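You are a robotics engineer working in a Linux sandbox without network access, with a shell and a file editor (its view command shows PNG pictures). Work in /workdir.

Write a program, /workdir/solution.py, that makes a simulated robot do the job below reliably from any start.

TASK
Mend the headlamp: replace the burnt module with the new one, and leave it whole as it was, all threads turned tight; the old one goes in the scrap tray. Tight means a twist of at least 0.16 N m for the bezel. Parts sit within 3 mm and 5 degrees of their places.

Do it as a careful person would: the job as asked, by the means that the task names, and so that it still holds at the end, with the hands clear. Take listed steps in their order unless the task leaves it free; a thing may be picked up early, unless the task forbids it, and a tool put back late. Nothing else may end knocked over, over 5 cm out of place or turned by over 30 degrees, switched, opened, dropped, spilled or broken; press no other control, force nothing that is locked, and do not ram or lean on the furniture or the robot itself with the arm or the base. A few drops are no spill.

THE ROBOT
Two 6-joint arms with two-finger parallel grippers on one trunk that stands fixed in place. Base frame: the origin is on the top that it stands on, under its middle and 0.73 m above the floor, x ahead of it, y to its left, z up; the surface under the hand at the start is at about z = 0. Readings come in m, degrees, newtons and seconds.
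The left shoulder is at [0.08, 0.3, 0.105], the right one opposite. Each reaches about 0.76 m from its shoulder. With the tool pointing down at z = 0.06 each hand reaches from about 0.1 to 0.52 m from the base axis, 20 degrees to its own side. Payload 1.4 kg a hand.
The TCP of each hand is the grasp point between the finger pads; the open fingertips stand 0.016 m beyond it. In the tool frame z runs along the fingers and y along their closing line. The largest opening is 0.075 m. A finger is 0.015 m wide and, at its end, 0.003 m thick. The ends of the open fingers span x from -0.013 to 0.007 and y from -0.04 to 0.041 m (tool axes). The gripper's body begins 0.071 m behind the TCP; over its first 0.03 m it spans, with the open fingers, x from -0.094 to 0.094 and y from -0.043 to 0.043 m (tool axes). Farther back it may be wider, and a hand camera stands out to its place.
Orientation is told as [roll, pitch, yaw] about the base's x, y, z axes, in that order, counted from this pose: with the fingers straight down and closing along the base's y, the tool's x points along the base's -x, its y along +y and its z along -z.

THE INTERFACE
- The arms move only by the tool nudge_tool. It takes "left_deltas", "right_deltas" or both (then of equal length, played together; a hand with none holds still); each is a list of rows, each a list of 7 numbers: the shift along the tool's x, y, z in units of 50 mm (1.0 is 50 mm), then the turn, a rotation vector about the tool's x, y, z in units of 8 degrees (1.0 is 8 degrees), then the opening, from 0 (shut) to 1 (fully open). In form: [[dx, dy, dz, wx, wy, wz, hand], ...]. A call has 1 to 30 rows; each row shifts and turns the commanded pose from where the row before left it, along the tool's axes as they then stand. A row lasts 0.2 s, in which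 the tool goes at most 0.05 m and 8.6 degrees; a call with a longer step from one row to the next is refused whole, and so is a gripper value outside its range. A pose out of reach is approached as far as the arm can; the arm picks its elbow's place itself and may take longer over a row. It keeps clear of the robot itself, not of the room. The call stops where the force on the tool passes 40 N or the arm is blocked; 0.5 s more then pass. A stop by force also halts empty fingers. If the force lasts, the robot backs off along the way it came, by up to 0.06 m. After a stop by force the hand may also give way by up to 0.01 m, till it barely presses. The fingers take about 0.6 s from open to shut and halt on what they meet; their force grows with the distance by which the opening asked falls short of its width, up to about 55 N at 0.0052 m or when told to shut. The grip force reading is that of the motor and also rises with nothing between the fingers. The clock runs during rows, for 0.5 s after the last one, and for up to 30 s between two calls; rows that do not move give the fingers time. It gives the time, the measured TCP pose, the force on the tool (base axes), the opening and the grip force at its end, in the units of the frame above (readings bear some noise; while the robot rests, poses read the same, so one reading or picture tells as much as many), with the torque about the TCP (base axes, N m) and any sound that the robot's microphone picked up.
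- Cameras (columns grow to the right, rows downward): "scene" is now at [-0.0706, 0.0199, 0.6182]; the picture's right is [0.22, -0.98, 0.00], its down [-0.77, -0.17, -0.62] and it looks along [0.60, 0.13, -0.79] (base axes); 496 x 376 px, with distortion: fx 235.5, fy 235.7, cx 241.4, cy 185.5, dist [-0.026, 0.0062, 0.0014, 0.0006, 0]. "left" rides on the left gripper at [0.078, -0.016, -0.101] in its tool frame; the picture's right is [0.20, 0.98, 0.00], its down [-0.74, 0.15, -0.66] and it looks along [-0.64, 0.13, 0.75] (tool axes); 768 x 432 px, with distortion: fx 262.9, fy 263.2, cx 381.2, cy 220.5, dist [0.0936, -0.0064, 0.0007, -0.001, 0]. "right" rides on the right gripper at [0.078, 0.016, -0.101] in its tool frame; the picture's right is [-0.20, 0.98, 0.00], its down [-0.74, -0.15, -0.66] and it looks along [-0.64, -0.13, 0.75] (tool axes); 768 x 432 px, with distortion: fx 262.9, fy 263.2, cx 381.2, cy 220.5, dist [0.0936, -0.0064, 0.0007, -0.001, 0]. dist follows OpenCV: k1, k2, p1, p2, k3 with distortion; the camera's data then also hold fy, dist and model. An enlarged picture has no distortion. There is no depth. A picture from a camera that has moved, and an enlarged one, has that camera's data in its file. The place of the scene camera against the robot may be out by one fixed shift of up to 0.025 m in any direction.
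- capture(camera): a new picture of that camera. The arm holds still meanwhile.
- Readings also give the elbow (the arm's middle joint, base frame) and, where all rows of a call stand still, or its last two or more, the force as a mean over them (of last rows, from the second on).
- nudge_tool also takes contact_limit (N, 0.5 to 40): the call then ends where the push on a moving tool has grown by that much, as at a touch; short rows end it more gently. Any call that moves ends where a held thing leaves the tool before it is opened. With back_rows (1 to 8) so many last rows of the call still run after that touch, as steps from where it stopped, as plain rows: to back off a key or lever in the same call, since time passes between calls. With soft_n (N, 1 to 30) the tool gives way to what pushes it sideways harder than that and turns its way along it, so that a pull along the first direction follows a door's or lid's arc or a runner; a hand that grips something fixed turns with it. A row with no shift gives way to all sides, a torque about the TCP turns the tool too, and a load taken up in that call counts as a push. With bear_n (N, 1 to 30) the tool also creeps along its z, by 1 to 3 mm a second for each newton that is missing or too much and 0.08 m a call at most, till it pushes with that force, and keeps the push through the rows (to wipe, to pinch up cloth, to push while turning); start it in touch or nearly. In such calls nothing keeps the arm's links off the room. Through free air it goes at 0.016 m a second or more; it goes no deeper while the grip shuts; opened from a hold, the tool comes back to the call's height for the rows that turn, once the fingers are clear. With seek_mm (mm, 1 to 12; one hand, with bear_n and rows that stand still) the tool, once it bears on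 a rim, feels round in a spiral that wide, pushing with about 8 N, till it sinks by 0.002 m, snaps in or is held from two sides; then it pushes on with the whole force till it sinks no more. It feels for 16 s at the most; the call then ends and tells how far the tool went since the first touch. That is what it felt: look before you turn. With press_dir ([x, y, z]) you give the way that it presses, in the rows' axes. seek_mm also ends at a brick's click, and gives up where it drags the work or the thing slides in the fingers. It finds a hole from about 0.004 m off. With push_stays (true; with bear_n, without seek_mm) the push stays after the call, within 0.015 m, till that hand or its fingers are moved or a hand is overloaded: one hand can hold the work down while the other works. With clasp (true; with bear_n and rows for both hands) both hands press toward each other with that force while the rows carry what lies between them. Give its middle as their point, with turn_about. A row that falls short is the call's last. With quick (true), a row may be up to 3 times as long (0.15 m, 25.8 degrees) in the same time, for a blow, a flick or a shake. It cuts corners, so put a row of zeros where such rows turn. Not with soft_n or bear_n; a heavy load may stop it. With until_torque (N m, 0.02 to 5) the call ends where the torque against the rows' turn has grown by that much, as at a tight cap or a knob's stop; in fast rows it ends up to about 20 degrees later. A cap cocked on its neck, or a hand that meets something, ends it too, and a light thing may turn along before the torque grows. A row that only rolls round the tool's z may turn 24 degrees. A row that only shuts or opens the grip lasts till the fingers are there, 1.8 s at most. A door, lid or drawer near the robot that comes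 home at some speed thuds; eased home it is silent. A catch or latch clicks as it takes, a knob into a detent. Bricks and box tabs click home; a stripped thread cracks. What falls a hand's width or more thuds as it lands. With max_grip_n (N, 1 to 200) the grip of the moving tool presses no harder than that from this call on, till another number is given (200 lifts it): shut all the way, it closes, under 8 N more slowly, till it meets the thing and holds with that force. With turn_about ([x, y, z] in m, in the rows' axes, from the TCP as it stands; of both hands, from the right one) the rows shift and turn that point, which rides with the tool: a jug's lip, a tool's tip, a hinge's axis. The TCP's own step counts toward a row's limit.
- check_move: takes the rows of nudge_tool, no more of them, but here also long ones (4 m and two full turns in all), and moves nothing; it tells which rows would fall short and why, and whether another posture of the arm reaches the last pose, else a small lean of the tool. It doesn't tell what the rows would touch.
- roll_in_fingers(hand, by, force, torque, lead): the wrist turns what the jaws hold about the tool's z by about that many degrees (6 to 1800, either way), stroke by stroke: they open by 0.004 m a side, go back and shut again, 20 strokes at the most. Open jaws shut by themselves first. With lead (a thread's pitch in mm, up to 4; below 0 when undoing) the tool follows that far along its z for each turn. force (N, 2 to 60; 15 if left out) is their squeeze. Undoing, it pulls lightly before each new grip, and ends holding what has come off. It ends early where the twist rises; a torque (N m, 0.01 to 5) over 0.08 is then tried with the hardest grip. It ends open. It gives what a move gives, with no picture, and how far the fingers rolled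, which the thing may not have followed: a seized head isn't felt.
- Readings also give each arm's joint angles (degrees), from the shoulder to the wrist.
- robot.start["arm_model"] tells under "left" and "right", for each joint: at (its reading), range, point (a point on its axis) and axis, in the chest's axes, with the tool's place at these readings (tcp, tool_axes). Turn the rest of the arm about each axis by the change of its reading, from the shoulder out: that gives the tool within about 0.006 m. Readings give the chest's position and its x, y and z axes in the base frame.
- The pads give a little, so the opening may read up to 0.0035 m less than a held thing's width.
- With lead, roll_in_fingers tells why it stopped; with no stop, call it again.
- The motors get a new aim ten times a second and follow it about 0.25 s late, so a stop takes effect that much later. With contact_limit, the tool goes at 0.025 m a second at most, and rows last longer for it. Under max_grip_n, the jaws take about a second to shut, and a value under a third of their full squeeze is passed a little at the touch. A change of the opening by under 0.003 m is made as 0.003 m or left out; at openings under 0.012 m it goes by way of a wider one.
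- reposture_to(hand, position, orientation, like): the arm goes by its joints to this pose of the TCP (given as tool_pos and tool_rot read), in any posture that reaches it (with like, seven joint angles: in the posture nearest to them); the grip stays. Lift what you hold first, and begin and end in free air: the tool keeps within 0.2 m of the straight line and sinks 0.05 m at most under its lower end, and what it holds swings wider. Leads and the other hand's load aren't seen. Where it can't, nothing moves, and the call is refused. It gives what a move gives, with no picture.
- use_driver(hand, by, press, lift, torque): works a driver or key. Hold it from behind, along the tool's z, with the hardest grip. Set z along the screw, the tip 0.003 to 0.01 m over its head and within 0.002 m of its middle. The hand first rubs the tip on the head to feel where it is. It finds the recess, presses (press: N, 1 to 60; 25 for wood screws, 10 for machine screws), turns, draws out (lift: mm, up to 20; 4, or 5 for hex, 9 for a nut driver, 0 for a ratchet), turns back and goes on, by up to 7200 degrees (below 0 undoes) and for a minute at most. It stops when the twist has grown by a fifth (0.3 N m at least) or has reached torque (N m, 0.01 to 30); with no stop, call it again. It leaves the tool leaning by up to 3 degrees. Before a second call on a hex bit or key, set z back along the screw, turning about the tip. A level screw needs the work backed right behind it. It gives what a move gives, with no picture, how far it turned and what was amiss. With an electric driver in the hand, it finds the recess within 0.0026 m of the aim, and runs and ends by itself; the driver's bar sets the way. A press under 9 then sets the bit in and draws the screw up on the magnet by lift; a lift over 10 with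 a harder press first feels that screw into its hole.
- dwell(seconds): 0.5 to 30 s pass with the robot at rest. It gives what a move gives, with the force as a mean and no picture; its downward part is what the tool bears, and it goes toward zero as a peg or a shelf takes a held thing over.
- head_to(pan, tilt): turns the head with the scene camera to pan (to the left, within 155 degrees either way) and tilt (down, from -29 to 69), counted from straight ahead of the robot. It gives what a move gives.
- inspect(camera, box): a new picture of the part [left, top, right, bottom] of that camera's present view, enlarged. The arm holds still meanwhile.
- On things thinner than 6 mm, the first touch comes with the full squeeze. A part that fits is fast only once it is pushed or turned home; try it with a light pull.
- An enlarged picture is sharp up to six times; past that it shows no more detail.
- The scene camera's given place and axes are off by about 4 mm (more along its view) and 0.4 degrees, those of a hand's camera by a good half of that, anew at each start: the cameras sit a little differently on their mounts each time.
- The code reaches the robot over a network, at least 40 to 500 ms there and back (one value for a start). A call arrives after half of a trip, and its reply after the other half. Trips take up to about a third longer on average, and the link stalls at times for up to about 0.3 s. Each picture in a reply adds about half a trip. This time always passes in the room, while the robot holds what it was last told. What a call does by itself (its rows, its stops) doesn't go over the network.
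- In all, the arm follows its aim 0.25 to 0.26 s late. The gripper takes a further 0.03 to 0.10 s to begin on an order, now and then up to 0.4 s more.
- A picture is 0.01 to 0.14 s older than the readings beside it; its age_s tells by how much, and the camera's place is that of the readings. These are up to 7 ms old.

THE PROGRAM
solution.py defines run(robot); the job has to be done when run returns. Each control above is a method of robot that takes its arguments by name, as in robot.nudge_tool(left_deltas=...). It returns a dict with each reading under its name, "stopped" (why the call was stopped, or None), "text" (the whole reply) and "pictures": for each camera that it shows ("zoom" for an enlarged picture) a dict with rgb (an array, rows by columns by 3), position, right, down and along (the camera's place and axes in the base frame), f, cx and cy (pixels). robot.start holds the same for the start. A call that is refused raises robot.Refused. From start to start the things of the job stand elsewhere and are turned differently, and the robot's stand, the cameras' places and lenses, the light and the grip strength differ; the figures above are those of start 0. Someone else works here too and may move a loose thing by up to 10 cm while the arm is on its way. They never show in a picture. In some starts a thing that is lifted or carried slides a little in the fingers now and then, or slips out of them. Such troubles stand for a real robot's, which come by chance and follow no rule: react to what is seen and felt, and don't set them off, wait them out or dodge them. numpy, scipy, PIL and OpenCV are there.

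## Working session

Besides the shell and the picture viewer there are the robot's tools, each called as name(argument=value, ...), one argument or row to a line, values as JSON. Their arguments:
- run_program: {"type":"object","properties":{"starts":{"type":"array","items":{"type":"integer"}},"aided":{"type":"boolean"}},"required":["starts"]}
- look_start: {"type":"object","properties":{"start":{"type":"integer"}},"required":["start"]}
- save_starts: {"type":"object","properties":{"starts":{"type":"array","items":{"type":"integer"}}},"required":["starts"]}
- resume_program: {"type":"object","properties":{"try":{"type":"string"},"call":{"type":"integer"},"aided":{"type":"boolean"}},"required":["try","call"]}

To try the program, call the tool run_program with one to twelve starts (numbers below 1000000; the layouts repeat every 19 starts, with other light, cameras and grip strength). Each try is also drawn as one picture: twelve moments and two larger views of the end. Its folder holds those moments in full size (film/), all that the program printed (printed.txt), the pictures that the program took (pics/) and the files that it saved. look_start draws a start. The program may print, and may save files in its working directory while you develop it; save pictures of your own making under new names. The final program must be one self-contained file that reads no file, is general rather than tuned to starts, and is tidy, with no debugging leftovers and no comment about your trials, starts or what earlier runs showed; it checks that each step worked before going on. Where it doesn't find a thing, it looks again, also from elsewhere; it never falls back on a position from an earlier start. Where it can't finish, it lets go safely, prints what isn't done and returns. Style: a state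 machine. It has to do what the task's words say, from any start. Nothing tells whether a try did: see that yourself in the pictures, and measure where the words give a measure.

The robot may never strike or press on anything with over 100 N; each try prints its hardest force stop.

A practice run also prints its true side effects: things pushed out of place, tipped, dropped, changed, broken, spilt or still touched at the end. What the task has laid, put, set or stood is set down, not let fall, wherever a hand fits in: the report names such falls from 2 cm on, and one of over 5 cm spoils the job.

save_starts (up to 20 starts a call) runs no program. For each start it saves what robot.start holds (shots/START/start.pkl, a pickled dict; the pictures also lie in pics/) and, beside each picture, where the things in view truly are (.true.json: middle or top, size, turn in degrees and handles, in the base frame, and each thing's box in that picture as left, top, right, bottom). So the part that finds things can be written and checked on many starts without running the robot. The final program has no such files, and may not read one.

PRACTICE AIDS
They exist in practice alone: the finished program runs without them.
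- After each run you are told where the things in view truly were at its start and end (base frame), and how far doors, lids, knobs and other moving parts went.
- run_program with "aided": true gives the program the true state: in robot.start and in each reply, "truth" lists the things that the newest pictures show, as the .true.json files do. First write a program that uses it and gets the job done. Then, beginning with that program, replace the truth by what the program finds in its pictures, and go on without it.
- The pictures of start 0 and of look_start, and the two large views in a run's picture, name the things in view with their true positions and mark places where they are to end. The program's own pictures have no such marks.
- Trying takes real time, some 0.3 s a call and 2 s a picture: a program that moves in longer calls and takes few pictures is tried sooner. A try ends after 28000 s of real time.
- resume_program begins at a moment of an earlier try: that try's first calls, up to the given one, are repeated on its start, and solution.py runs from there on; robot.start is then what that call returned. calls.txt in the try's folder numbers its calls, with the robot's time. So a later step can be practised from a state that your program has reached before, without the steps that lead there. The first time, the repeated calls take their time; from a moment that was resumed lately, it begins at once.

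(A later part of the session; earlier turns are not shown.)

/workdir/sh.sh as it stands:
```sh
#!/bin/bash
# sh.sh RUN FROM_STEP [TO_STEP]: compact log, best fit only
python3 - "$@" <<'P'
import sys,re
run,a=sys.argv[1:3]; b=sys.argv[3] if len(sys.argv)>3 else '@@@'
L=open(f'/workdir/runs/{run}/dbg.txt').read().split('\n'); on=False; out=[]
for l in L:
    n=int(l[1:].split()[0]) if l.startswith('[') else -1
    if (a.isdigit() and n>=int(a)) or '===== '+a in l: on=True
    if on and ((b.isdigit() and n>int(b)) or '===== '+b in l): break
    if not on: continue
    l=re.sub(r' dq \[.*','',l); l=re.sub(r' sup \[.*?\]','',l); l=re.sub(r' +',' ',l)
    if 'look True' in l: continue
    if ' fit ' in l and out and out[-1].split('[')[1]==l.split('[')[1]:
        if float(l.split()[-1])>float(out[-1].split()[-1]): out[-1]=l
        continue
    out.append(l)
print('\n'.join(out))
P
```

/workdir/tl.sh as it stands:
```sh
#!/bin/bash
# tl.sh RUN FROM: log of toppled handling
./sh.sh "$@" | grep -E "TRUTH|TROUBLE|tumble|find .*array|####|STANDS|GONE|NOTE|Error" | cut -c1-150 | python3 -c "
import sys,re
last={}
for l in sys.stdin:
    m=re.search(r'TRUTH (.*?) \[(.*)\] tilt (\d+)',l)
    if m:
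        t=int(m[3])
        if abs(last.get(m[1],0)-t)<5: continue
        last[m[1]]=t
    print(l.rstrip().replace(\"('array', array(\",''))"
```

run_program(
  starts=[400,401,402,403,404,405,406,407,408,409,410,411],
  aided=true,
)

```text
start 400: the program ran to its end; ended at 841 s after 496 calls; force stops 0; side effects: none; picture: runs/050_start400/film.png
truly, at the start (base frame, m): new module middle [0.392, -0.086, 0.023], turned -175.0 degrees; lens middle [0.27, -0.05, 0.08], turned -90.0 degrees; bezel middle [0.27, -0.05, 0.067], turned -90.0 degrees; scrap tray top [0.365, 0.135, 0.016], turned -90.0 degrees; scrap tray middle [0.365, 0.135, 0.022], turned -90.0 degrees; headlamp board middle [0.315, -0.05, 0.012], turned -90.0 degrees; headlamp body middle [0.269, -0.05, 0.031], turned -90.0 degrees; headlamp leaflet middle [0.583, -0.05, 0.133], turned -90.0 degrees
truly, at the end (base frame, m): reflector middle [0.269, -0.05, 0.067], turned -90.0 degrees; lens middle [0.269, -0.05, 0.08], turned -90.0 degrees; bezel middle [0.27, -0.05, 0.067], turned 143.0 degrees; burnt module middle [0.367, 0.135, 0.027], turned -107.0 degrees; scrap tray top [0.365, 0.135, 0.016], turned -90.0 degrees; scrap tray middle [0.365, 0.135, 0.022], turned -90.0 degrees; headlamp body middle [0.269, -0.05, 0.031], turned -91.0 degrees; headlamp board middle [0.315, -0.05, 0.012], turned -90.0 degrees; headlamp leaflet middle [0.583, -0.05, 0.133], turned -90.0 degrees
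Trying to put the burnt module in the scrap tray: dropped.
Trying to put back the bezel: dropped.
Trying to put back the bezel: the bezel has toppled.
The headlamp is mended and the burnt module is in the scrap tray.

start 401: the program ran to its end; ended at 767 s after 538 calls; force stops 0; side effects: none; picture: runs/050_start401/film.png
truly, at the start (base frame, m): new module middle [0.424, -0.172, 0.023], turned -56.0 degrees; lens middle [0.32, 0.0, 0.08], turned -90.0 degrees; bezel middle [0.32, 0.0, 0.067], turned -90.0 degrees; scrap tray top [0.415, 0.185, 0.016], turned -90.0 degrees; scrap tray middle [0.415, 0.185, 0.022], turned -90.0 degrees; headlamp board middle [0.365, 0.0, 0.012], turned -90.0 degrees; headlamp body middle [0.319, 0.0, 0.031], turned -90.0 degrees; headlamp leaflet middle [0.633, 0.0, 0.133], turned -90.0 degrees
truly, at the end (base frame, m): lens middle [0.318, -0.001, 0.08], turned -77.0 degrees; bezel middle [0.32, 0.0, 0.067], turned 25.0 degrees; burnt module middle [0.416, 0.185, 0.027], turned -55.0 degrees; scrap tray top [0.415, 0.185, 0.016], turned -90.0 degrees; scrap tray middle [0.415, 0.185, 0.022], turned -90.0 degrees; headlamp body middle [0.319, 0.0, 0.031], turned -91.0 degrees; headlamp board middle [0.365, 0.0, 0.012], turned -90.0 degrees
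Trying to take off the reflector and lens: dropped.
Trying to put the lens back on the reflector: the reflector has toppled.
Trying to put in the new module: dropped.
The headlamp is mended and the burnt module is in the scrap tray.

start 402: the program ran to its end; ended at 766 s after 517 calls; force stops 0; side effects: none; picture: runs/050_start402/film.png
truly, at the start (base frame, m): new module middle [0.386, -0.207, 0.023], turned 118.0 degrees; lens middle [0.27, -0.05, 0.08], turned -90.0 degrees; bezel middle [0.27, -0.05, 0.067], turned -90.0 degrees; scrap tray top [0.374, -0.081, 0.016], turned -142.0 degrees; scrap tray middle [0.374, -0.081, 0.022], turned -142.0 degrees; headlamp board middle [0.315, -0.05, 0.012], turned -90.0 degrees; headlamp body middle [0.269, -0.05, 0.031], turned -90.0 degrees; headlamp leaflet middle [0.583, -0.05, 0.133], turned -90.0 degrees
truly, at the end (base frame, m): new module middle [0.27, -0.05, 0.054], turned 153.0 degrees; reflector middle [0.269, -0.05, 0.067], turned 155.0 degrees; lens middle [0.269, -0.05, 0.08], turned -152.0 degrees; bezel middle [0.27, -0.05, 0.067], turned 28.0 degrees; burnt module middle [0.356, -0.075, 0.027], turned -152.0 degrees; scrap tray top [0.374, -0.081, 0.016], turned -142.0 degrees; scrap tray middle [0.374, -0.081, 0.022], turned -142.0 degrees; headlamp body middle [0.269, -0.05, 0.031], turned -91.0 degrees; headlamp board middle [0.315, -0.05, 0.012], turned -90.0 degrees; headlamp leaflet middle [0.583, -0.05, 0.133], turned -90.0 degrees
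Trying to take off the reflector and lens: dropped.
Trying to put the lens back on the reflector: the reflector has toppled.
Trying to put the burnt module in the scrap tray: dropped.
The headlamp is mended and the burnt module is in the scrap tray.

start 403: the program ran to its end; ended at 1518 s after 716 calls; force stops 0; side effects: lamp bezel is still touched; picture: runs/050_start403/film.png
truly, at the start (base frame, m): new module middle [0.329, -0.15, 0.023], turned 168.0 degrees; lens middle [0.22, 0.0, 0.08], turned -90.0 degrees; bezel middle [0.22, 0.0, 0.067], turned -90.0 degrees; scrap tray top [0.316, 0.021, 0.016], turned -118.0 degrees; scrap tray middle [0.316, 0.021, 0.022], turned -118.0 degrees; headlamp leaflet middle [0.533, 0.0, 0.133], turned -90.0 degrees; headlamp board middle [0.265, 0.0, 0.012], turned -90.0 degrees; headlamp body middle [0.219, 0.0, 0.031], turned -90.0 degrees
truly, at the end (base frame, m): reflector middle [0.22, -0.001, 0.067], turned -77.0 degrees; lens middle [0.22, -0.001, 0.08], turned -77.0 degrees; bezel middle [0.081, 0.163, 0.028], turned -25.0 degrees; burnt module middle [0.321, 0.041, 0.027], turned -131.0 degrees; scrap tray top [0.319, 0.022, 0.016], turned -118.0 degrees; scrap tray middle [0.319, 0.022, 0.022], turned -118.0 degrees; headlamp board middle [0.265, 0.0, 0.012], turned -90.0 degrees; headlamp body middle [0.22, -0.001, 0.031], turned -90.0 degrees; headlamp leaflet middle [0.533, 0.0, 0.133], turned -90.0 degrees
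Trying to put the burnt module in the scrap tray: dropped.
Trying to put the burnt module in the scrap tray: the burnt module has toppled.
Trying to stand up what has toppled: the burnt module has toppled.
Trying to stand up what has toppled: the burnt module has toppled.
Trying to put the burnt module in the scrap tray: the burnt module does not stand as it seemed to.
Trying to stand up what has toppled: the right arm stopped (out of reach).
Trying to put the burnt module in the scrap tray: the right arm stopped (stopped in row 10 (right hand): the held thing left the tool; the commanded pose is now the measured one).
Trying to put the burnt module in the scrap tray: the burnt module has toppled.
Trying to stand up what has toppled: the burnt module has toppled.
Trying to stand up what has toppled: the burnt module has toppled.
Trying to stand up what has toppled: the burnt module has toppled.
Trying to stand up what has toppled: the burnt module has toppled.
Trying to put back the bezel: the bezel has toppled.
Trying to stand up what has toppled: dropped.
Trying to put back the bezel: the bezel has toppled.
Trying to stand up what has toppled: the bezel has toppled.
Not done: stand up what has toppled; put back the bezel; screw the bezel tight; draw the hands clear.

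start 404: the program ran to its end; ended at 1752 s after 772 calls; force stops 0; side effects: none; picture: runs/050_start404/film.png
truly, at the start (base frame, m): new module middle [0.471, -0.144, 0.023], turned 138.0 degrees; lens middle [0.32, -0.05, 0.08], turned -90.0 degrees; bezel middle [0.32, -0.05, 0.067], turned -90.0 degrees; scrap tray top [0.415, 0.135, 0.016], turned -90.0 degrees; scrap tray middle [0.415, 0.135, 0.022], turned -90.0 degrees; headlamp board middle [0.365, -0.05, 0.012], turned -90.0 degrees; headlamp body middle [0.319, -0.05, 0.031], turned -90.0 degrees; headlamp leaflet middle [0.633, -0.05, 0.133], turned -90.0 degrees
truly, at the end (base frame, m): reflector middle [0.32, -0.05, 0.067], turned -88.0 degrees; lens middle [0.321, -0.05, 0.08], turned -87.0 degrees; bezel middle [0.257, -0.138, 0.036], turned 64.0 degrees; burnt module middle [0.415, 0.134, 0.027], turned -96.0 degrees; scrap tray top [0.415, 0.135, 0.016], turned -90.0 degrees; scrap tray middle [0.415, 0.135, 0.022], turned -90.0 degrees; headlamp body middle [0.319, -0.05, 0.031], turned -90.0 degrees; headlamp board middle [0.365, -0.05, 0.012], turned -90.0 degrees
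truly, parts that move: light switch rocker turns from -7 (shut) to 7 (open) degrees: 7 at the start, 7 to 7 on the way, 7 at the end
Trying to take off the bezel: dropped.
Trying to put the burnt module in the scrap tray: dropped.
Trying to put the burnt module in the scrap tray: the burnt module has toppled.
Trying to put the burnt module in the scrap tray: the burnt module does not stand as it seemed to.
Trying to stand up what has toppled: the left arm stopped (stopped in row 8 (left hand): the held thing left the tool; the commanded pose is now the measured one).
Trying to put back the bezel: the bezel has toppled.
Trying to stand up what has toppled: the bezel has toppled.
Trying to stand up what has toppled: the bezel has toppled.
Trying to stand up what has toppled: the bezel has toppled.
Trying to stand up what has toppled: the bezel has toppled.
Trying to stand up what has toppled: the bezel has toppled.
Trying to stand up what has toppled: the bezel has toppled.
Trying to stand up what has toppled: the right arm stopped (stopped in row 5 (right hand): the held thing left the tool; the commanded pose is now the measured one).
Trying to put back the bezel: the bezel has toppled.
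Trying to stand up what has toppled: the bezel has toppled.
Not done: stand up what has toppled; put back the bezel; screw the bezel tight; draw the hands clear.

start 405: the program ran to its end; ended at 928 s after 539 calls; force stops 0; side effects: none; picture: runs/050_start405/film.png
truly, at the start (base frame, m): new module middle [0.434, -0.12, 0.023], turned -35.0 degrees; lens middle [0.32, -0.05, 0.08], turned -90.0 degrees; bezel middle [0.32, -0.05, 0.067], turned -90.0 degrees; scrap tray top [0.415, 0.135, 0.016], turned -90.0 degrees; scrap tray middle [0.415, 0.135, 0.022], turned -90.0 degrees; headlamp board middle [0.365, -0.05, 0.012], turned -90.0 degrees; headlamp body middle [0.319, -0.05, 0.031], turned -90.0 degrees; headlamp leaflet middle [0.633, -0.05, 0.133], turned -90.0 degrees
truly, at the end (base frame, m): new module middle [0.319, -0.05, 0.054], turned 42.0 degrees; reflector middle [0.319, -0.05, 0.067], turned -128.0 degrees; lens middle [0.318, -0.05, 0.08], turned -120.0 degrees; bezel middle [0.32, -0.05, 0.067], turned 28.0 degrees; burnt module middle [0.416, 0.134, 0.027], turned -59.0 degrees; scrap tray top [0.415, 0.135, 0.016], turned -90.0 degrees; scrap tray middle [0.415, 0.135, 0.022], turned -90.0 degrees; headlamp body middle [0.319, -0.05, 0.031], turned -91.0 degrees; headlamp board middle [0.365, -0.05, 0.012], turned -90.0 degrees
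Trying to take off the reflector and lens: dropped.
Trying to put the lens back on the reflector: the reflector has toppled.
Trying to put in the new module: dropped.
The headlamp is mended and the burnt module is in the scrap tray.

start 406: the program ran to its end; ended at 1489 s after 886 calls; force stops 0; side effects: none; picture: runs/050_start406/film.png
truly, at the start (base frame, m): new module middle [0.428, -0.112, 0.023], turned 96.0 degrees; lens middle [0.32, 0.0, 0.08], turned -90.0 degrees; bezel middle [0.32, 0.0, 0.067], turned -90.0 degrees; scrap tray top [0.415, 0.185, 0.016], turned -90.0 degrees; scrap tray middle [0.415, 0.185, 0.022], turned -90.0 degrees; headlamp board middle [0.365, 0.0, 0.012], turned -90.0 degrees; headlamp body middle [0.319, 0.0, 0.031], turned -90.0 degrees; headlamp leaflet middle [0.633, 0.0, 0.133], turned -90.0 degrees
truly, at the end (base frame, m): lens middle [0.319, 0.001, 0.08], turned -87.0 degrees; bezel middle [0.32, 0.0, 0.067], turned 30.0 degrees; burnt module middle [0.423, 0.174, 0.027], turned 43.0 degrees; scrap tray top [0.422, 0.175, 0.016], turned -84.0 degrees; scrap tray middle [0.422, 0.175, 0.022], turned -84.0 degrees; headlamp body middle [0.319, 0.0, 0.031], turned -91.0 degrees; headlamp board middle [0.365, 0.0, 0.012], turned -90.0 degrees
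Trying to take off the reflector and lens: dropped.
Trying to put the lens back on the reflector: the reflector has toppled.
Trying to stand up what has toppled: the reflector has toppled.
Trying to put the burnt module in the scrap tray: dropped.
Trying to put the burnt module in the scrap tray: the burnt module does not stand as it seemed to.
Trying to stand up what has toppled: the left arm stopped (stopped in row 1 (left hand): the held thing left the tool; the commanded pose is now the measured one).
Trying to put the burnt module in the scrap tray: the burnt module does not stand as it seemed to.
Trying to put the burnt module in the scrap tray: the burnt module does not stand as it seemed to.
Trying to stand up what has toppled: the fingers did not close on the burnt module.
Trying to stand up what has toppled: the fingers did not close on the burnt module.
Trying to stand up what has toppled: the fingers did not close on the burnt module.
Trying to stand up what has toppled: the fingers did not close on the burnt module.
Trying to put the burnt module in the scrap tray: the burnt module does not stand as it seemed to.
The headlamp is mended and the burnt module is in the scrap tray.

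start 407: the program ran to its end; ended at 1206 s after 623 calls; force stops 0; side effects: none; picture: runs/050_start407/film.png
truly, at the start (base frame, m): new module middle [0.386, -0.207, 0.023], turned 70.0 degrees; lens middle [0.32, 0.0, 0.08], turned -90.0 degrees; bezel middle [0.32, 0.0, 0.067], turned -90.0 degrees; scrap tray top [0.441, -0.015, 0.016], turned -73.0 degrees; scrap tray middle [0.441, -0.015, 0.022], turned -73.0 degrees; headlamp board middle [0.365, 0.0, 0.012], turned -90.0 degrees; headlamp body middle [0.319, 0.0, 0.031], turned -90.0 degrees; headlamp leaflet middle [0.633, 0.0, 0.133], turned -90.0 degrees
truly, at the end (base frame, m): lens middle [0.319, 0.001, 0.08], turned -39.0 degrees; bezel middle [0.32, 0.0, 0.067], turned -33.0 degrees; burnt module middle [0.443, -0.013, 0.027], turned -101.0 degrees; scrap tray top [0.441, -0.015, 0.016], turned -73.0 degrees; headlamp body middle [0.319, 0.0, 0.031], turned -91.0 degrees; headlamp board middle [0.365, 0.0, 0.012], turned -90.0 degrees; scrap tray middle [0.441, -0.015, 0.022], turned -73.0 degrees
Trying to take off the reflector and lens: dropped.
Trying to put the lens back on the reflector: the reflector does not stand as it seemed to.
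Trying to stand up what has toppled: the reflector has toppled.
Trying to put in the new module: dropped.
The headlamp is mended and the burnt module is in the scrap tray.

start 408: the program ran to its end; ended at 561 s after 324 calls; force stops 0; side effects: none; picture: runs/050_start408/film.png
truly, at the start (base frame, m): new module middle [0.363, -0.085, 0.023], turned -82.0 degrees; lens middle [0.27, -0.1, 0.08], turned -90.0 degrees; bezel middle [0.27, -0.1, 0.067], turned -90.0 degrees; scrap tray top [0.365, 0.085, 0.016], turned -90.0 degrees; scrap tray middle [0.365, 0.085, 0.022], turned -90.0 degrees; headlamp board middle [0.315, -0.1, 0.012], turned -90.0 degrees; headlamp body middle [0.269, -0.1, 0.031], turned -90.0 degrees; headlamp leaflet middle [0.583, -0.1, 0.133], turned -90.0 degrees
truly, at the end (base frame, m): new module middle [0.363, -0.085, 0.023], turned -82.0 degrees; reflector middle [0.344, -0.179, 0.024], turned -111.0 degrees; lens middle [0.345, -0.179, 0.037], turned -111.0 degrees; bezel middle [0.215, 0.077, 0.036], turned 54.0 degrees; burnt module middle [0.351, -0.26, 0.023], turned -32.0 degrees; scrap tray top [0.365, 0.085, 0.016], turned -90.0 degrees; headlamp body middle [0.27, -0.1, 0.031], turned -90.0 degrees; headlamp board middle [0.315, -0.1, 0.012], turned -90.0 degrees; scrap tray middle [0.365, 0.085, 0.022], turned -90.0 degrees; headlamp leaflet middle [0.583, -0.1, 0.133], turned -90.0 degrees
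Trying to take off the bezel: dropped.
Trying to put the burnt module in the scrap tray: dropped.
Trying to put the burnt module in the scrap tray: the burnt module has toppled.
Trying to put the burnt module in the scrap tray: the burnt module is not between the fingers.
Trying to put the burnt module in the scrap tray: the burnt module is not between the fingers.
Trying to put the burnt module in the scrap tray: the burnt module is not between the fingers.
Trying to put the burnt module in the scrap tray: the burnt module is not between the fingers.
Trying to put the burnt module in the scrap tray: the burnt module is not between the fingers.
Trying to put the burnt module in the scrap tray: the burnt module is not between the fingers.
Trying to put the burnt module in the scrap tray: the burnt module is not between the fingers.
Not done: put the burnt module in the scrap tray; put in the new module; put back the reflector and lens; put back the bezel; screw the bezel tight; draw the hands clear.

start 409: the program ran to its end; ended at 587 s after 416 calls; force stops 0; side effects: none; picture: runs/050_start409/film.png
truly, at the start (base frame, m): new module middle [0.42, -0.013, 0.023], turned 131.0 degrees; lens middle [0.32, 0.05, 0.08], turned -90.0 degrees; bezel middle [0.32, 0.05, 0.067], turned -90.0 degrees; scrap tray top [0.415, 0.235, 0.016], turned -90.0 degrees; scrap tray middle [0.415, 0.235, 0.022], turned -90.0 degrees; headlamp board middle [0.365, 0.05, 0.012], turned -90.0 degrees; headlamp body middle [0.319, 0.05, 0.031], turned -90.0 degrees; headlamp leaflet middle [0.633, 0.05, 0.133], turned -90.0 degrees
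truly, at the end (base frame, m): lens middle [0.319, 0.051, 0.08], turned -90.0 degrees; bezel middle [0.32, 0.05, 0.067], turned 38.0 degrees; burnt module middle [0.416, 0.234, 0.027], turned -54.0 degrees; scrap tray top [0.415, 0.235, 0.016], turned -90.0 degrees; scrap tray middle [0.415, 0.235, 0.022], turned -90.0 degrees; headlamp body middle [0.319, 0.05, 0.031], turned -91.0 degrees; headlamp board middle [0.365, 0.05, 0.012], turned -90.0 degrees
Trying to take off the bezel: dropped.
Trying to put in the new module: the new module is not between the fingers.
Trying to put in the new module: dropped.
The headlamp is mended and the burnt module is in the scrap tray.

start 410: the program ran to its end; ended at 815 s after 537 calls; force stops 0; side effects: none; picture: runs/050_start410/film.png
truly, at the start (base frame, m): new module middle [0.455, -0.046, 0.023], turned 101.0 degrees; lens middle [0.32, 0.0, 0.08], turned -90.0 degrees; bezel middle [0.32, 0.0, 0.067], turned -90.0 degrees; scrap tray top [0.415, 0.185, 0.016], turned -90.0 degrees; scrap tray middle [0.415, 0.185, 0.022], turned -90.0 degrees; headlamp board middle [0.365, 0.0, 0.012], turned -90.0 degrees; headlamp body middle [0.319, 0.0, 0.031], turned -90.0 degrees; headlamp leaflet middle [0.633, 0.0, 0.133], turned -90.0 degrees
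truly, at the end (base frame, m): lens middle [0.32, 0.0, 0.08], turned -137.0 degrees; bezel middle [0.32, 0.0, 0.067], turned 45.0 degrees; burnt module middle [0.416, 0.185, 0.027], turned -59.0 degrees; scrap tray top [0.415, 0.185, 0.016], turned -90.0 degrees; scrap tray middle [0.415, 0.185, 0.022], turned -90.0 degrees; headlamp body middle [0.319, 0.0, 0.031], turned -91.0 degrees; headlamp board middle [0.365, 0.0, 0.012], turned -90.0 degrees
Trying to take off the reflector and lens: dropped.
Trying to put the burnt module in the scrap tray: dropped.
The headlamp is mended and the burnt module is in the scrap tray.

start 411: the program ran to its end; ended at 1075 s after 651 calls; force stops 0; side effects: none; picture: runs/050_start411/film.png
truly, at the start (base frame, m): new module middle [0.392, -0.011, 0.023], turned 138.0 degrees; lens middle [0.32, 0.0, 0.08], turned -90.0 degrees; bezel middle [0.32, 0.0, 0.067], turned -90.0 degrees; scrap tray top [0.415, 0.185, 0.016], turned -90.0 degrees; scrap tray middle [0.415, 0.185, 0.022], turned -90.0 degrees; headlamp board middle [0.365, 0.0, 0.012], turned -90.0 degrees; headlamp body middle [0.319, 0.0, 0.031], turned -90.0 degrees; headlamp leaflet middle [0.633, 0.0, 0.133], turned -90.0 degrees
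truly, at the end (base frame, m): lens middle [0.319, 0.0, 0.08], turned -44.0 degrees; bezel middle [0.32, 0.0, 0.067], turned 10.0 degrees; burnt module middle [0.416, 0.184, 0.027], turned 0.0 degrees; scrap tray top [0.415, 0.185, 0.016], turned -90.0 degrees; scrap tray middle [0.415, 0.185, 0.022], turned -90.0 degrees; headlamp body middle [0.319, 0.0, 0.031], turned -91.0 degrees; headlamp board middle [0.365, 0.0, 0.012], turned -90.0 degrees
Trying to take off the reflector and lens: dropped.
Trying to put the lens back on the reflector: the reflector has toppled.
Trying to stand up what has toppled: the fingers did not close on the reflector.
Trying to stand up what has toppled: the reflector has toppled.
Trying to stand up what has toppled: the reflector has toppled.
Trying to put in the new module: dropped.
The headlamp is mended and the burnt module is in the scrap tray.
```

```bash
cd /workdir; grep -n "DROP\|TROUBLE" runs/050_start408/dbg.txt | cut -c1-100 | head -8; ./sh.sh 050_start408 226 262 | grep -v "nospot" | cut -c1-125 | head -50
```

```text
163:[113 216s] #### DROP bezel row 0 of 5
166:[115 222s] !!!! TROUBLE dropped
296:[185 296s] #### DROP burnt module row 3 of 9
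298:[187 303s] !!!! TROUBLE dropped
396:[226 377s] !!!! TROUBLE the burnt module has toppled
456:[260 454s] !!!! TROUBLE the burnt module is not between the fingers
478:[270 468s] !!!! TROUBLE the burnt module is not between the fingers
499:[280 482s] !!!! TROUBLE the burnt module is not between the fingers
[226 377s] find toppled burnt module ('array', array([292.5, -16.5, 12.0]))
[226 377s] !!!! TROUBLE the burnt module has toppled
[226 377s] ===== RECOVER
[226 377s] ===== RIGHT
[227 384s] move r foot [292.7 -18.3 86.0] tilt 0.2 spin -90 err [ 0.3 -1.8 -1.0] F [0.2, -0.1, -0.7] tw -0.02 w 0.075
[229 387s] move r foot [293.0 -16.5 87.7] tilt 0.1 spin -30 err [0.5 0.0 0.7] F [0.3, 0.5, 0.4] tw 0.03 w 0.075
[231 391s] move r foot [292.5 -17.7 85.4] tilt 0.2 spin 30 err [ 0.1 -1.1 -1.6] F [0.5, 0.8, 0.1] tw 0.07 w 0.075
[233 394s] move r foot [292.2 -17.6 85.0] tilt 0.4 spin 90 err [-0.3 -0.9 -2.0] F [2.3, 1.5, 1.3] tw 0.04 w 0.075
[234 394s] tumble locate burnt module [300.9 -19.1 23.6] [-21.0 -25.0 94.5] share 0.79
[234 394s] PLAN burnt module right tumble [ 0.6 0.0 -19.0] top [-21.0 -25.0 94.5] at [300.9 -19.1 23.6]
[235 412s] move r foot [301.4 -19.9 65.0] tilt 0.1 spin 1 err [ 0.5 -0.7 -1.2] F [-0.3, -0.7, 0.6] tw -0.05 w 0.075
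[236 414s] open r foot [300.5 -20.3 63.7] tilt 0.3 spin 1 err [-0.3 -1.1 -2.5] F [1.4, -0.6, 0.5] tw 0.01 w 0.054 0.1
[237 415s] move r foot [300.7 -20.5 62.8] tilt 0.3 spin 1 err [-0.2 -1.3 -0.9] F [1.0, 0.6, 1.0] tw 0.02 w 0.054
[238 417s] move r foot [301.5 -20.4 13.2] tilt 0.3 spin 1 err [ 0.6 -1.1 1.2] F [0.3, 1.3, 0.7] tw -0.04 w 0.054
[240 420s] shake r foot [301.9 -19.9 9.9] tilt 0.2 spin 1 err [ 1.0 -0.7 -2.1] F [-1.3, -2.2, 0.1] tw -0.04 w 0.054
[241 423s] TRUTH burnt module [304.0 -21.0 8.0] tilt 162 yaw 81.0
[241 423s] close r foot [301.3 -20.9 10.2] tilt 0.4 spin 1 err [ 0.5 -1.6 -1.8] F [-1.4, -1.9, 0.1] tw 0.01 w 0.023 10.1
[242 426s] TRUTH burnt module [304.0 -20.0 69.0] tilt 161 yaw 81.0
[242 426s] move r foot [302.5 -21.1 71.9] tilt 0.1 spin 1 err [ 1.1 -0.3 -1.9] F [-1.5, -0.4, -1.8] tw 0.04 w 0.023
[243 431s] TRUTH burnt module [ 350.0 -260.0 73.0] tilt 161 yaw -30.0
[243 431s] move r foot [ 347.7 -261.7 72.7] tilt 0.8 spin 70 err [ 1.7 -1.4 -1.1] F [2.5, 0.3, 0.7] tw 0.02 w 0.023
[244 433s] TRUTH burnt module [ 351.0 -260.0 77.0] tilt 179 yaw -32.0
[244 433s] move r foot [ 346.9 -260.1 72.5] tilt 0.2 spin 70 err [ 0.9 0.0 -1.3] F [-3.5, 0.5, -1.3] tw 0.0 w 0.023
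[245 435s] TRUTH burnt module [ 351.0 -260.0 23.0] tilt 179 yaw -32.0
[245 435s] move r foot [ 346.0 -259.6 18.0] tilt 0.2 spin 70 err [-0.0 0.5 -1.4] F [-1.6, 0.0, 0.4] tw 0.01 w 0.023
[246 437s] TRUTH burnt module [ 351.0 -260.0 12.0] tilt 179 yaw -32.0
[246 437s] move r foot [ 346.5 -260.2 7.1] tilt 0.3 spin 70 err [ 0.4 -0.1 -1.3] F [0.4, -0.1, 1.8] tw 0.02 w 0.023
[247 438s] TRUTH burnt module [ 351.0 -260.0 12.0] tilt 180 yaw -32.0
[247 438s] open r foot [ 346.2 -260.3 7.1] tilt 0.2 spin 70 err [ 0.2 -0.2 -1.3] F [0.0, 0.0, 0.9] tw -0.01 w 0.0409 0.1
[248 440s] move r foot [ 347.2 -260.1 64.5] tilt 0.2 spin 70 err [ 1.1 0.3 -1.5] F [-0.4, 0.1, -1.9] tw 0.02 w 0.0409
[249 441s] move r foot [ 346.9 -260.0 67.3] tilt 0.2 spin 70 err [ 0.9 -0.1 1.1] F [2.8, 0.4, 0.5] tw 0.01 w 0.0409
[251 441s] fit burnt module [ 352.6 -263.2 13.9] tilt [-0.2 0.7] share 0.59
[251 441s] ===== SCRAP_OLD
[251 441s] PLAN burnt module right lean 25 0
[252 446s] move r foot [ 353.0 -262.2 64.3] tilt 0.4 spin 0 err [0.3 1.0 1.4] F [0.6, 2.1, 0.9] tw -0.04 w 0.0409
[253 447s] open r foot [ 353.0 -262.6 64.2] tilt 0.3 spin 0 err [0.3 0.5 1.3] F [0.3, 1.4, 0.7] tw -0.03 w 0.0528 0.1
[255 447s] fit burnt module [ 353.6 -259.8 14.9] tilt [-0.3 0.0] share 0.65
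[256 449s] move r foot [ 352.8 -260.4 62.4] tilt 0.4 spin 0 err [-0.7 -0.5 -1.3] F [-1.5, -1.0, 0.2] tw -0.02 w 0.0528
[257 451s] move r foot [ 353.6 -260.1 11.4] tilt 0.5 spin 0 err [ 0.1 -0.2 -0.6] F [0.9, 0.3, 1.1] tw -0.02 w 0.0528
[258 454s] shake r foot [ 353.3 -259.5 11.4] tilt 0.2 spin 0 err [-0.3 0.3 -0.6] F [0.8, -0.6, 0.2] tw 0.0 w 0.0528
[260 454s] fit burnt module [ 353.1 -259.4 15.9] tilt [-0.3 0.1] share 0.63
[260 454s] !!!! TROUBLE the burnt module is not between the fingers
[260 454s] ===== RECOVER
[261 457s] move r foot [ 353.5 -260.2 65.1] tilt 0.2 spin 0 err [0.1 0.1 2.2] F [-0.3, -0.5, -0.7] tw 0.01 w 0.0528
[261 457s] ===== SCRAP_OLD
[261 457s] PLAN burnt module right lean 25 30
[262 460s] move r foot [ 353.8 -259.8 61.9] tilt 0.2 spin 30 err [ 0.2 0.0 -1.1] F [-2.1, -0.9, -0.4] tw 0.06 w 0.0528
```

```bash
cd /workdir && ./tl.sh 050_start404 FIT_BEZEL | cut -c1-130 | head -70
```

```text
[431 840s] find toppled bezel [ 222.5, -114.5, 12.0]))
[431 840s] !!!! TROUBLE the bezel has toppled
[439 859s] tumble locate bezel [ 232.9 -112.8 35.9] [82.4 56.7 -1.0] share 0.60
[439 859s] PLAN bezel right tumble [11.0 0.0 33.0] top [82.4 56.7 -1.0] at [ 232.9 -112.8 35.9]
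[446 896s] TRUTH bezel [ 234.0 -112.0 3.0] tilt 90 yaw 124.0
[449 904s] TRUTH bezel [ 242.0 -128.0 81.0] tilt 126 yaw 104.0
[452 910s] TRUTH bezel [ 265.0 -135.0 2.0] tilt 90 yaw 64.0
[473 957s] find toppled bezel [ 250.5, -128.5, 12.0]))
[473 957s] !!!! TROUBLE the bezel has toppled
[481 976s] tumble locate bezel [ 264.9 -134.7 35.7] [-89.3 44.9 1.6] share 0.62
[481 976s] PLAN bezel right tumble [63.7 0.0 33.0] top [ 89.3 -44.9 -1.6] at [ 264.9 -134.7 35.7]
[491 1019s] TRUTH bezel [ 239.0 -130.0 82.0] tilt 123 yaw 86.0
[494 1025s] TRUTH bezel [ 254.0 -148.0 2.0] tilt 90 yaw 58.0
[516 1073s] find toppled bezel [ 236.5, -140.5, 12.0]))
[516 1073s] !!!! TROUBLE the bezel has toppled
[524 1092s] tumble locate bezel [ 252.8 -147.9 35.0] [ 82.8 -55.9 -3.9] share 0.57
[524 1092s] PLAN bezel right tumble [70.3 0.0 33.0] top [ 82.8 -55.9 -3.9] at [ 252.8 -147.9 35.0]
[534 1134s] TRUTH bezel [ 240.0 -127.0 82.0] tilt 123 yaw 101.0
[537 1140s] TRUTH bezel [ 261.0 -129.0 2.0] tilt 90 yaw 66.0
[559 1187s] find toppled bezel [ 244.5, -122.5, 12.0]))
[559 1187s] !!!! TROUBLE the bezel has toppled
[567 1205s] tumble locate bezel [ 261.0 -128.1 36.3] [ 91.8 -39.4 3.7] share 0.65
[567 1205s] PLAN bezel right tumble [62.0 0.0 33.0] top [ 91.8 -39.4 3.7] at [ 261.0 -128.1 36.3]
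[577 1247s] TRUTH bezel [ 239.0 -127.0 82.0] tilt 122 yaw 82.0
[580 1253s] TRUTH bezel [ 254.0 -144.0 2.0] tilt 90 yaw 61.0
[602 1300s] find toppled bezel [ 236.5, -136.5, 12.0]))
[602 1300s] !!!! TROUBLE the bezel has toppled
[610 1319s] tumble locate bezel [ 252.7 -143.4 35.8] [-87.3 48.8 1.5] share 0.57
[610 1319s] PLAN bezel right tumble [66.3 0.0 33.0] top [ 87.3 -48.8 -1.5] at [ 252.7 -143.4 35.8]
[620 1362s] TRUTH bezel [ 240.0 -129.0 82.0] tilt 123 yaw 88.0
[623 1368s] TRUTH bezel [ 256.0 -142.0 2.0] tilt 90 yaw 58.0
[645 1415s] find toppled bezel [ 238.5, -136.5, 12.0]))
[645 1415s] !!!! TROUBLE the bezel has toppled
[653 1434s] tumble locate bezel [ 254.6 -142.0 35.4] [-85.6 51.7 2.6] share 0.58
[653 1434s] PLAN bezel right tumble [68.3 0.0 33.0] top [ 85.6 -51.7 -2.6] at [ 254.6 -142.0 35.4]
[663 1476s] TRUTH bezel [ 240.0 -129.0 83.0] tilt 123 yaw 92.0
[666 1482s] TRUTH bezel [ 259.0 -137.0 2.0] tilt 90 yaw 64.0
[688 1529s] find toppled bezel [ 242.5, -130.5, 12.0]))
[688 1529s] !!!! TROUBLE the bezel has toppled
[696 1547s] tumble locate bezel [ 259.2 -136.8 36.1] [-89.3 44.8 -4.0] share 0.62
[696 1547s] PLAN bezel right tumble [64.1 0.0 33.0] top [ 89.3 -44.8 4.0] at [ 259.2 -136.8 36.1]
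[704 1585s] NOTE stopped in row 5 (right hand): the held thing left the tool; the commanded pose is now the measured one ['stopped
[704 1585s] !!!! TROUBLE the right arm stopped (stopped in row 5 (right hand): the held thing left the tool; the commanded pose is
[727 1635s] find toppled bezel [ 246.5, -132.5, 12.0]))
[727 1635s] !!!! TROUBLE the bezel has toppled
[735 1653s] tumble locate bezel [ 261.6 -137.6 36.0] [-89.2 45.1 -3.3] share 0.57
[735 1653s] PLAN bezel right tumble [63.8 0.0 33.0] top [ 89.2 -45.1 3.3] at [ 261.6 -137.6 36.0]
[745 1694s] TRUTH bezel [ 239.0 -129.0 83.0] tilt 123 yaw 82.0
[748 1700s] TRUTH bezel [ 257.0 -138.0 4.0] tilt 90 yaw 64.0
[770 1748s] find toppled bezel [ 240.5, -130.5, 12.0]))
[770 1748s] !!!! TROUBLE the bezel has toppled
```

```bash
cd /workdir; ls; wc -l src/*.py lamp.py; cat build.py; cat solution.py
```

```text
__pycache__
an1.py
bfit.py
build.py
bundle.py
col.py
dev.py
ds.py
ds6.pkl
ed.py
exp.py
exp_old.py
fing.py
fing2.py
fing3.py
fing4.py
fingers.pkl
free.pkl
green.py
inj.py
inj2.py
inj3.py
kin.py
lamp.py
lamp_033.py
looks.pkl
lst.py
mont.py
pics
rep.py
replay1.py
runs
scene.pkl
sh.sh
shots
shw.py
solution.py
src
src_v1
src_v2
src_v3
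src_v4
start0
stub.py
t_arm.py
t_b.py
t_b2.py
t_bn.py
t_bz.py
t_cal.py
t_chg.py
t_chg2.py
t_col.py
t_col2.py
t_drop.py
t_face.py
t_free.py
t_free2.py
t_free3.py
t_ft.py
t_lay.py
t_lean.py
t_nf.py
t_nm.py
t_om.py
t_op.py
t_op2.py
t_part.py
t_pipe.py
t_plan.py
t_reach.py
t_rep.py
t_rep2.py
t_rim.py
t_sh.py
t_share.py
t_slide.py
t_slide2.py
t_slip.py
t_snap.py
t_st.py
t_top.py
t_top2.py
t_top3.py
t_var.py
tl.sh
vf.py
x2.py
xlib.py
    45 src/00_head.py
   117 src/10_geometry.py
   174 src/20_view.py
   110 src/30_calib.py
   254 src/40_parts.py
   202 src/50_arm.py
   717 src/60_job.py
  1619 lamp.py
  3238 total
import glob
open('/workdir/lamp.py','w').write(''.join(open(f).read() for f in sorted(glob.glob('/workdir/src/*.py'))).rstrip()+'\n')
import sys
sys.path.insert(0,'/workdir')
from inj3 import run
```

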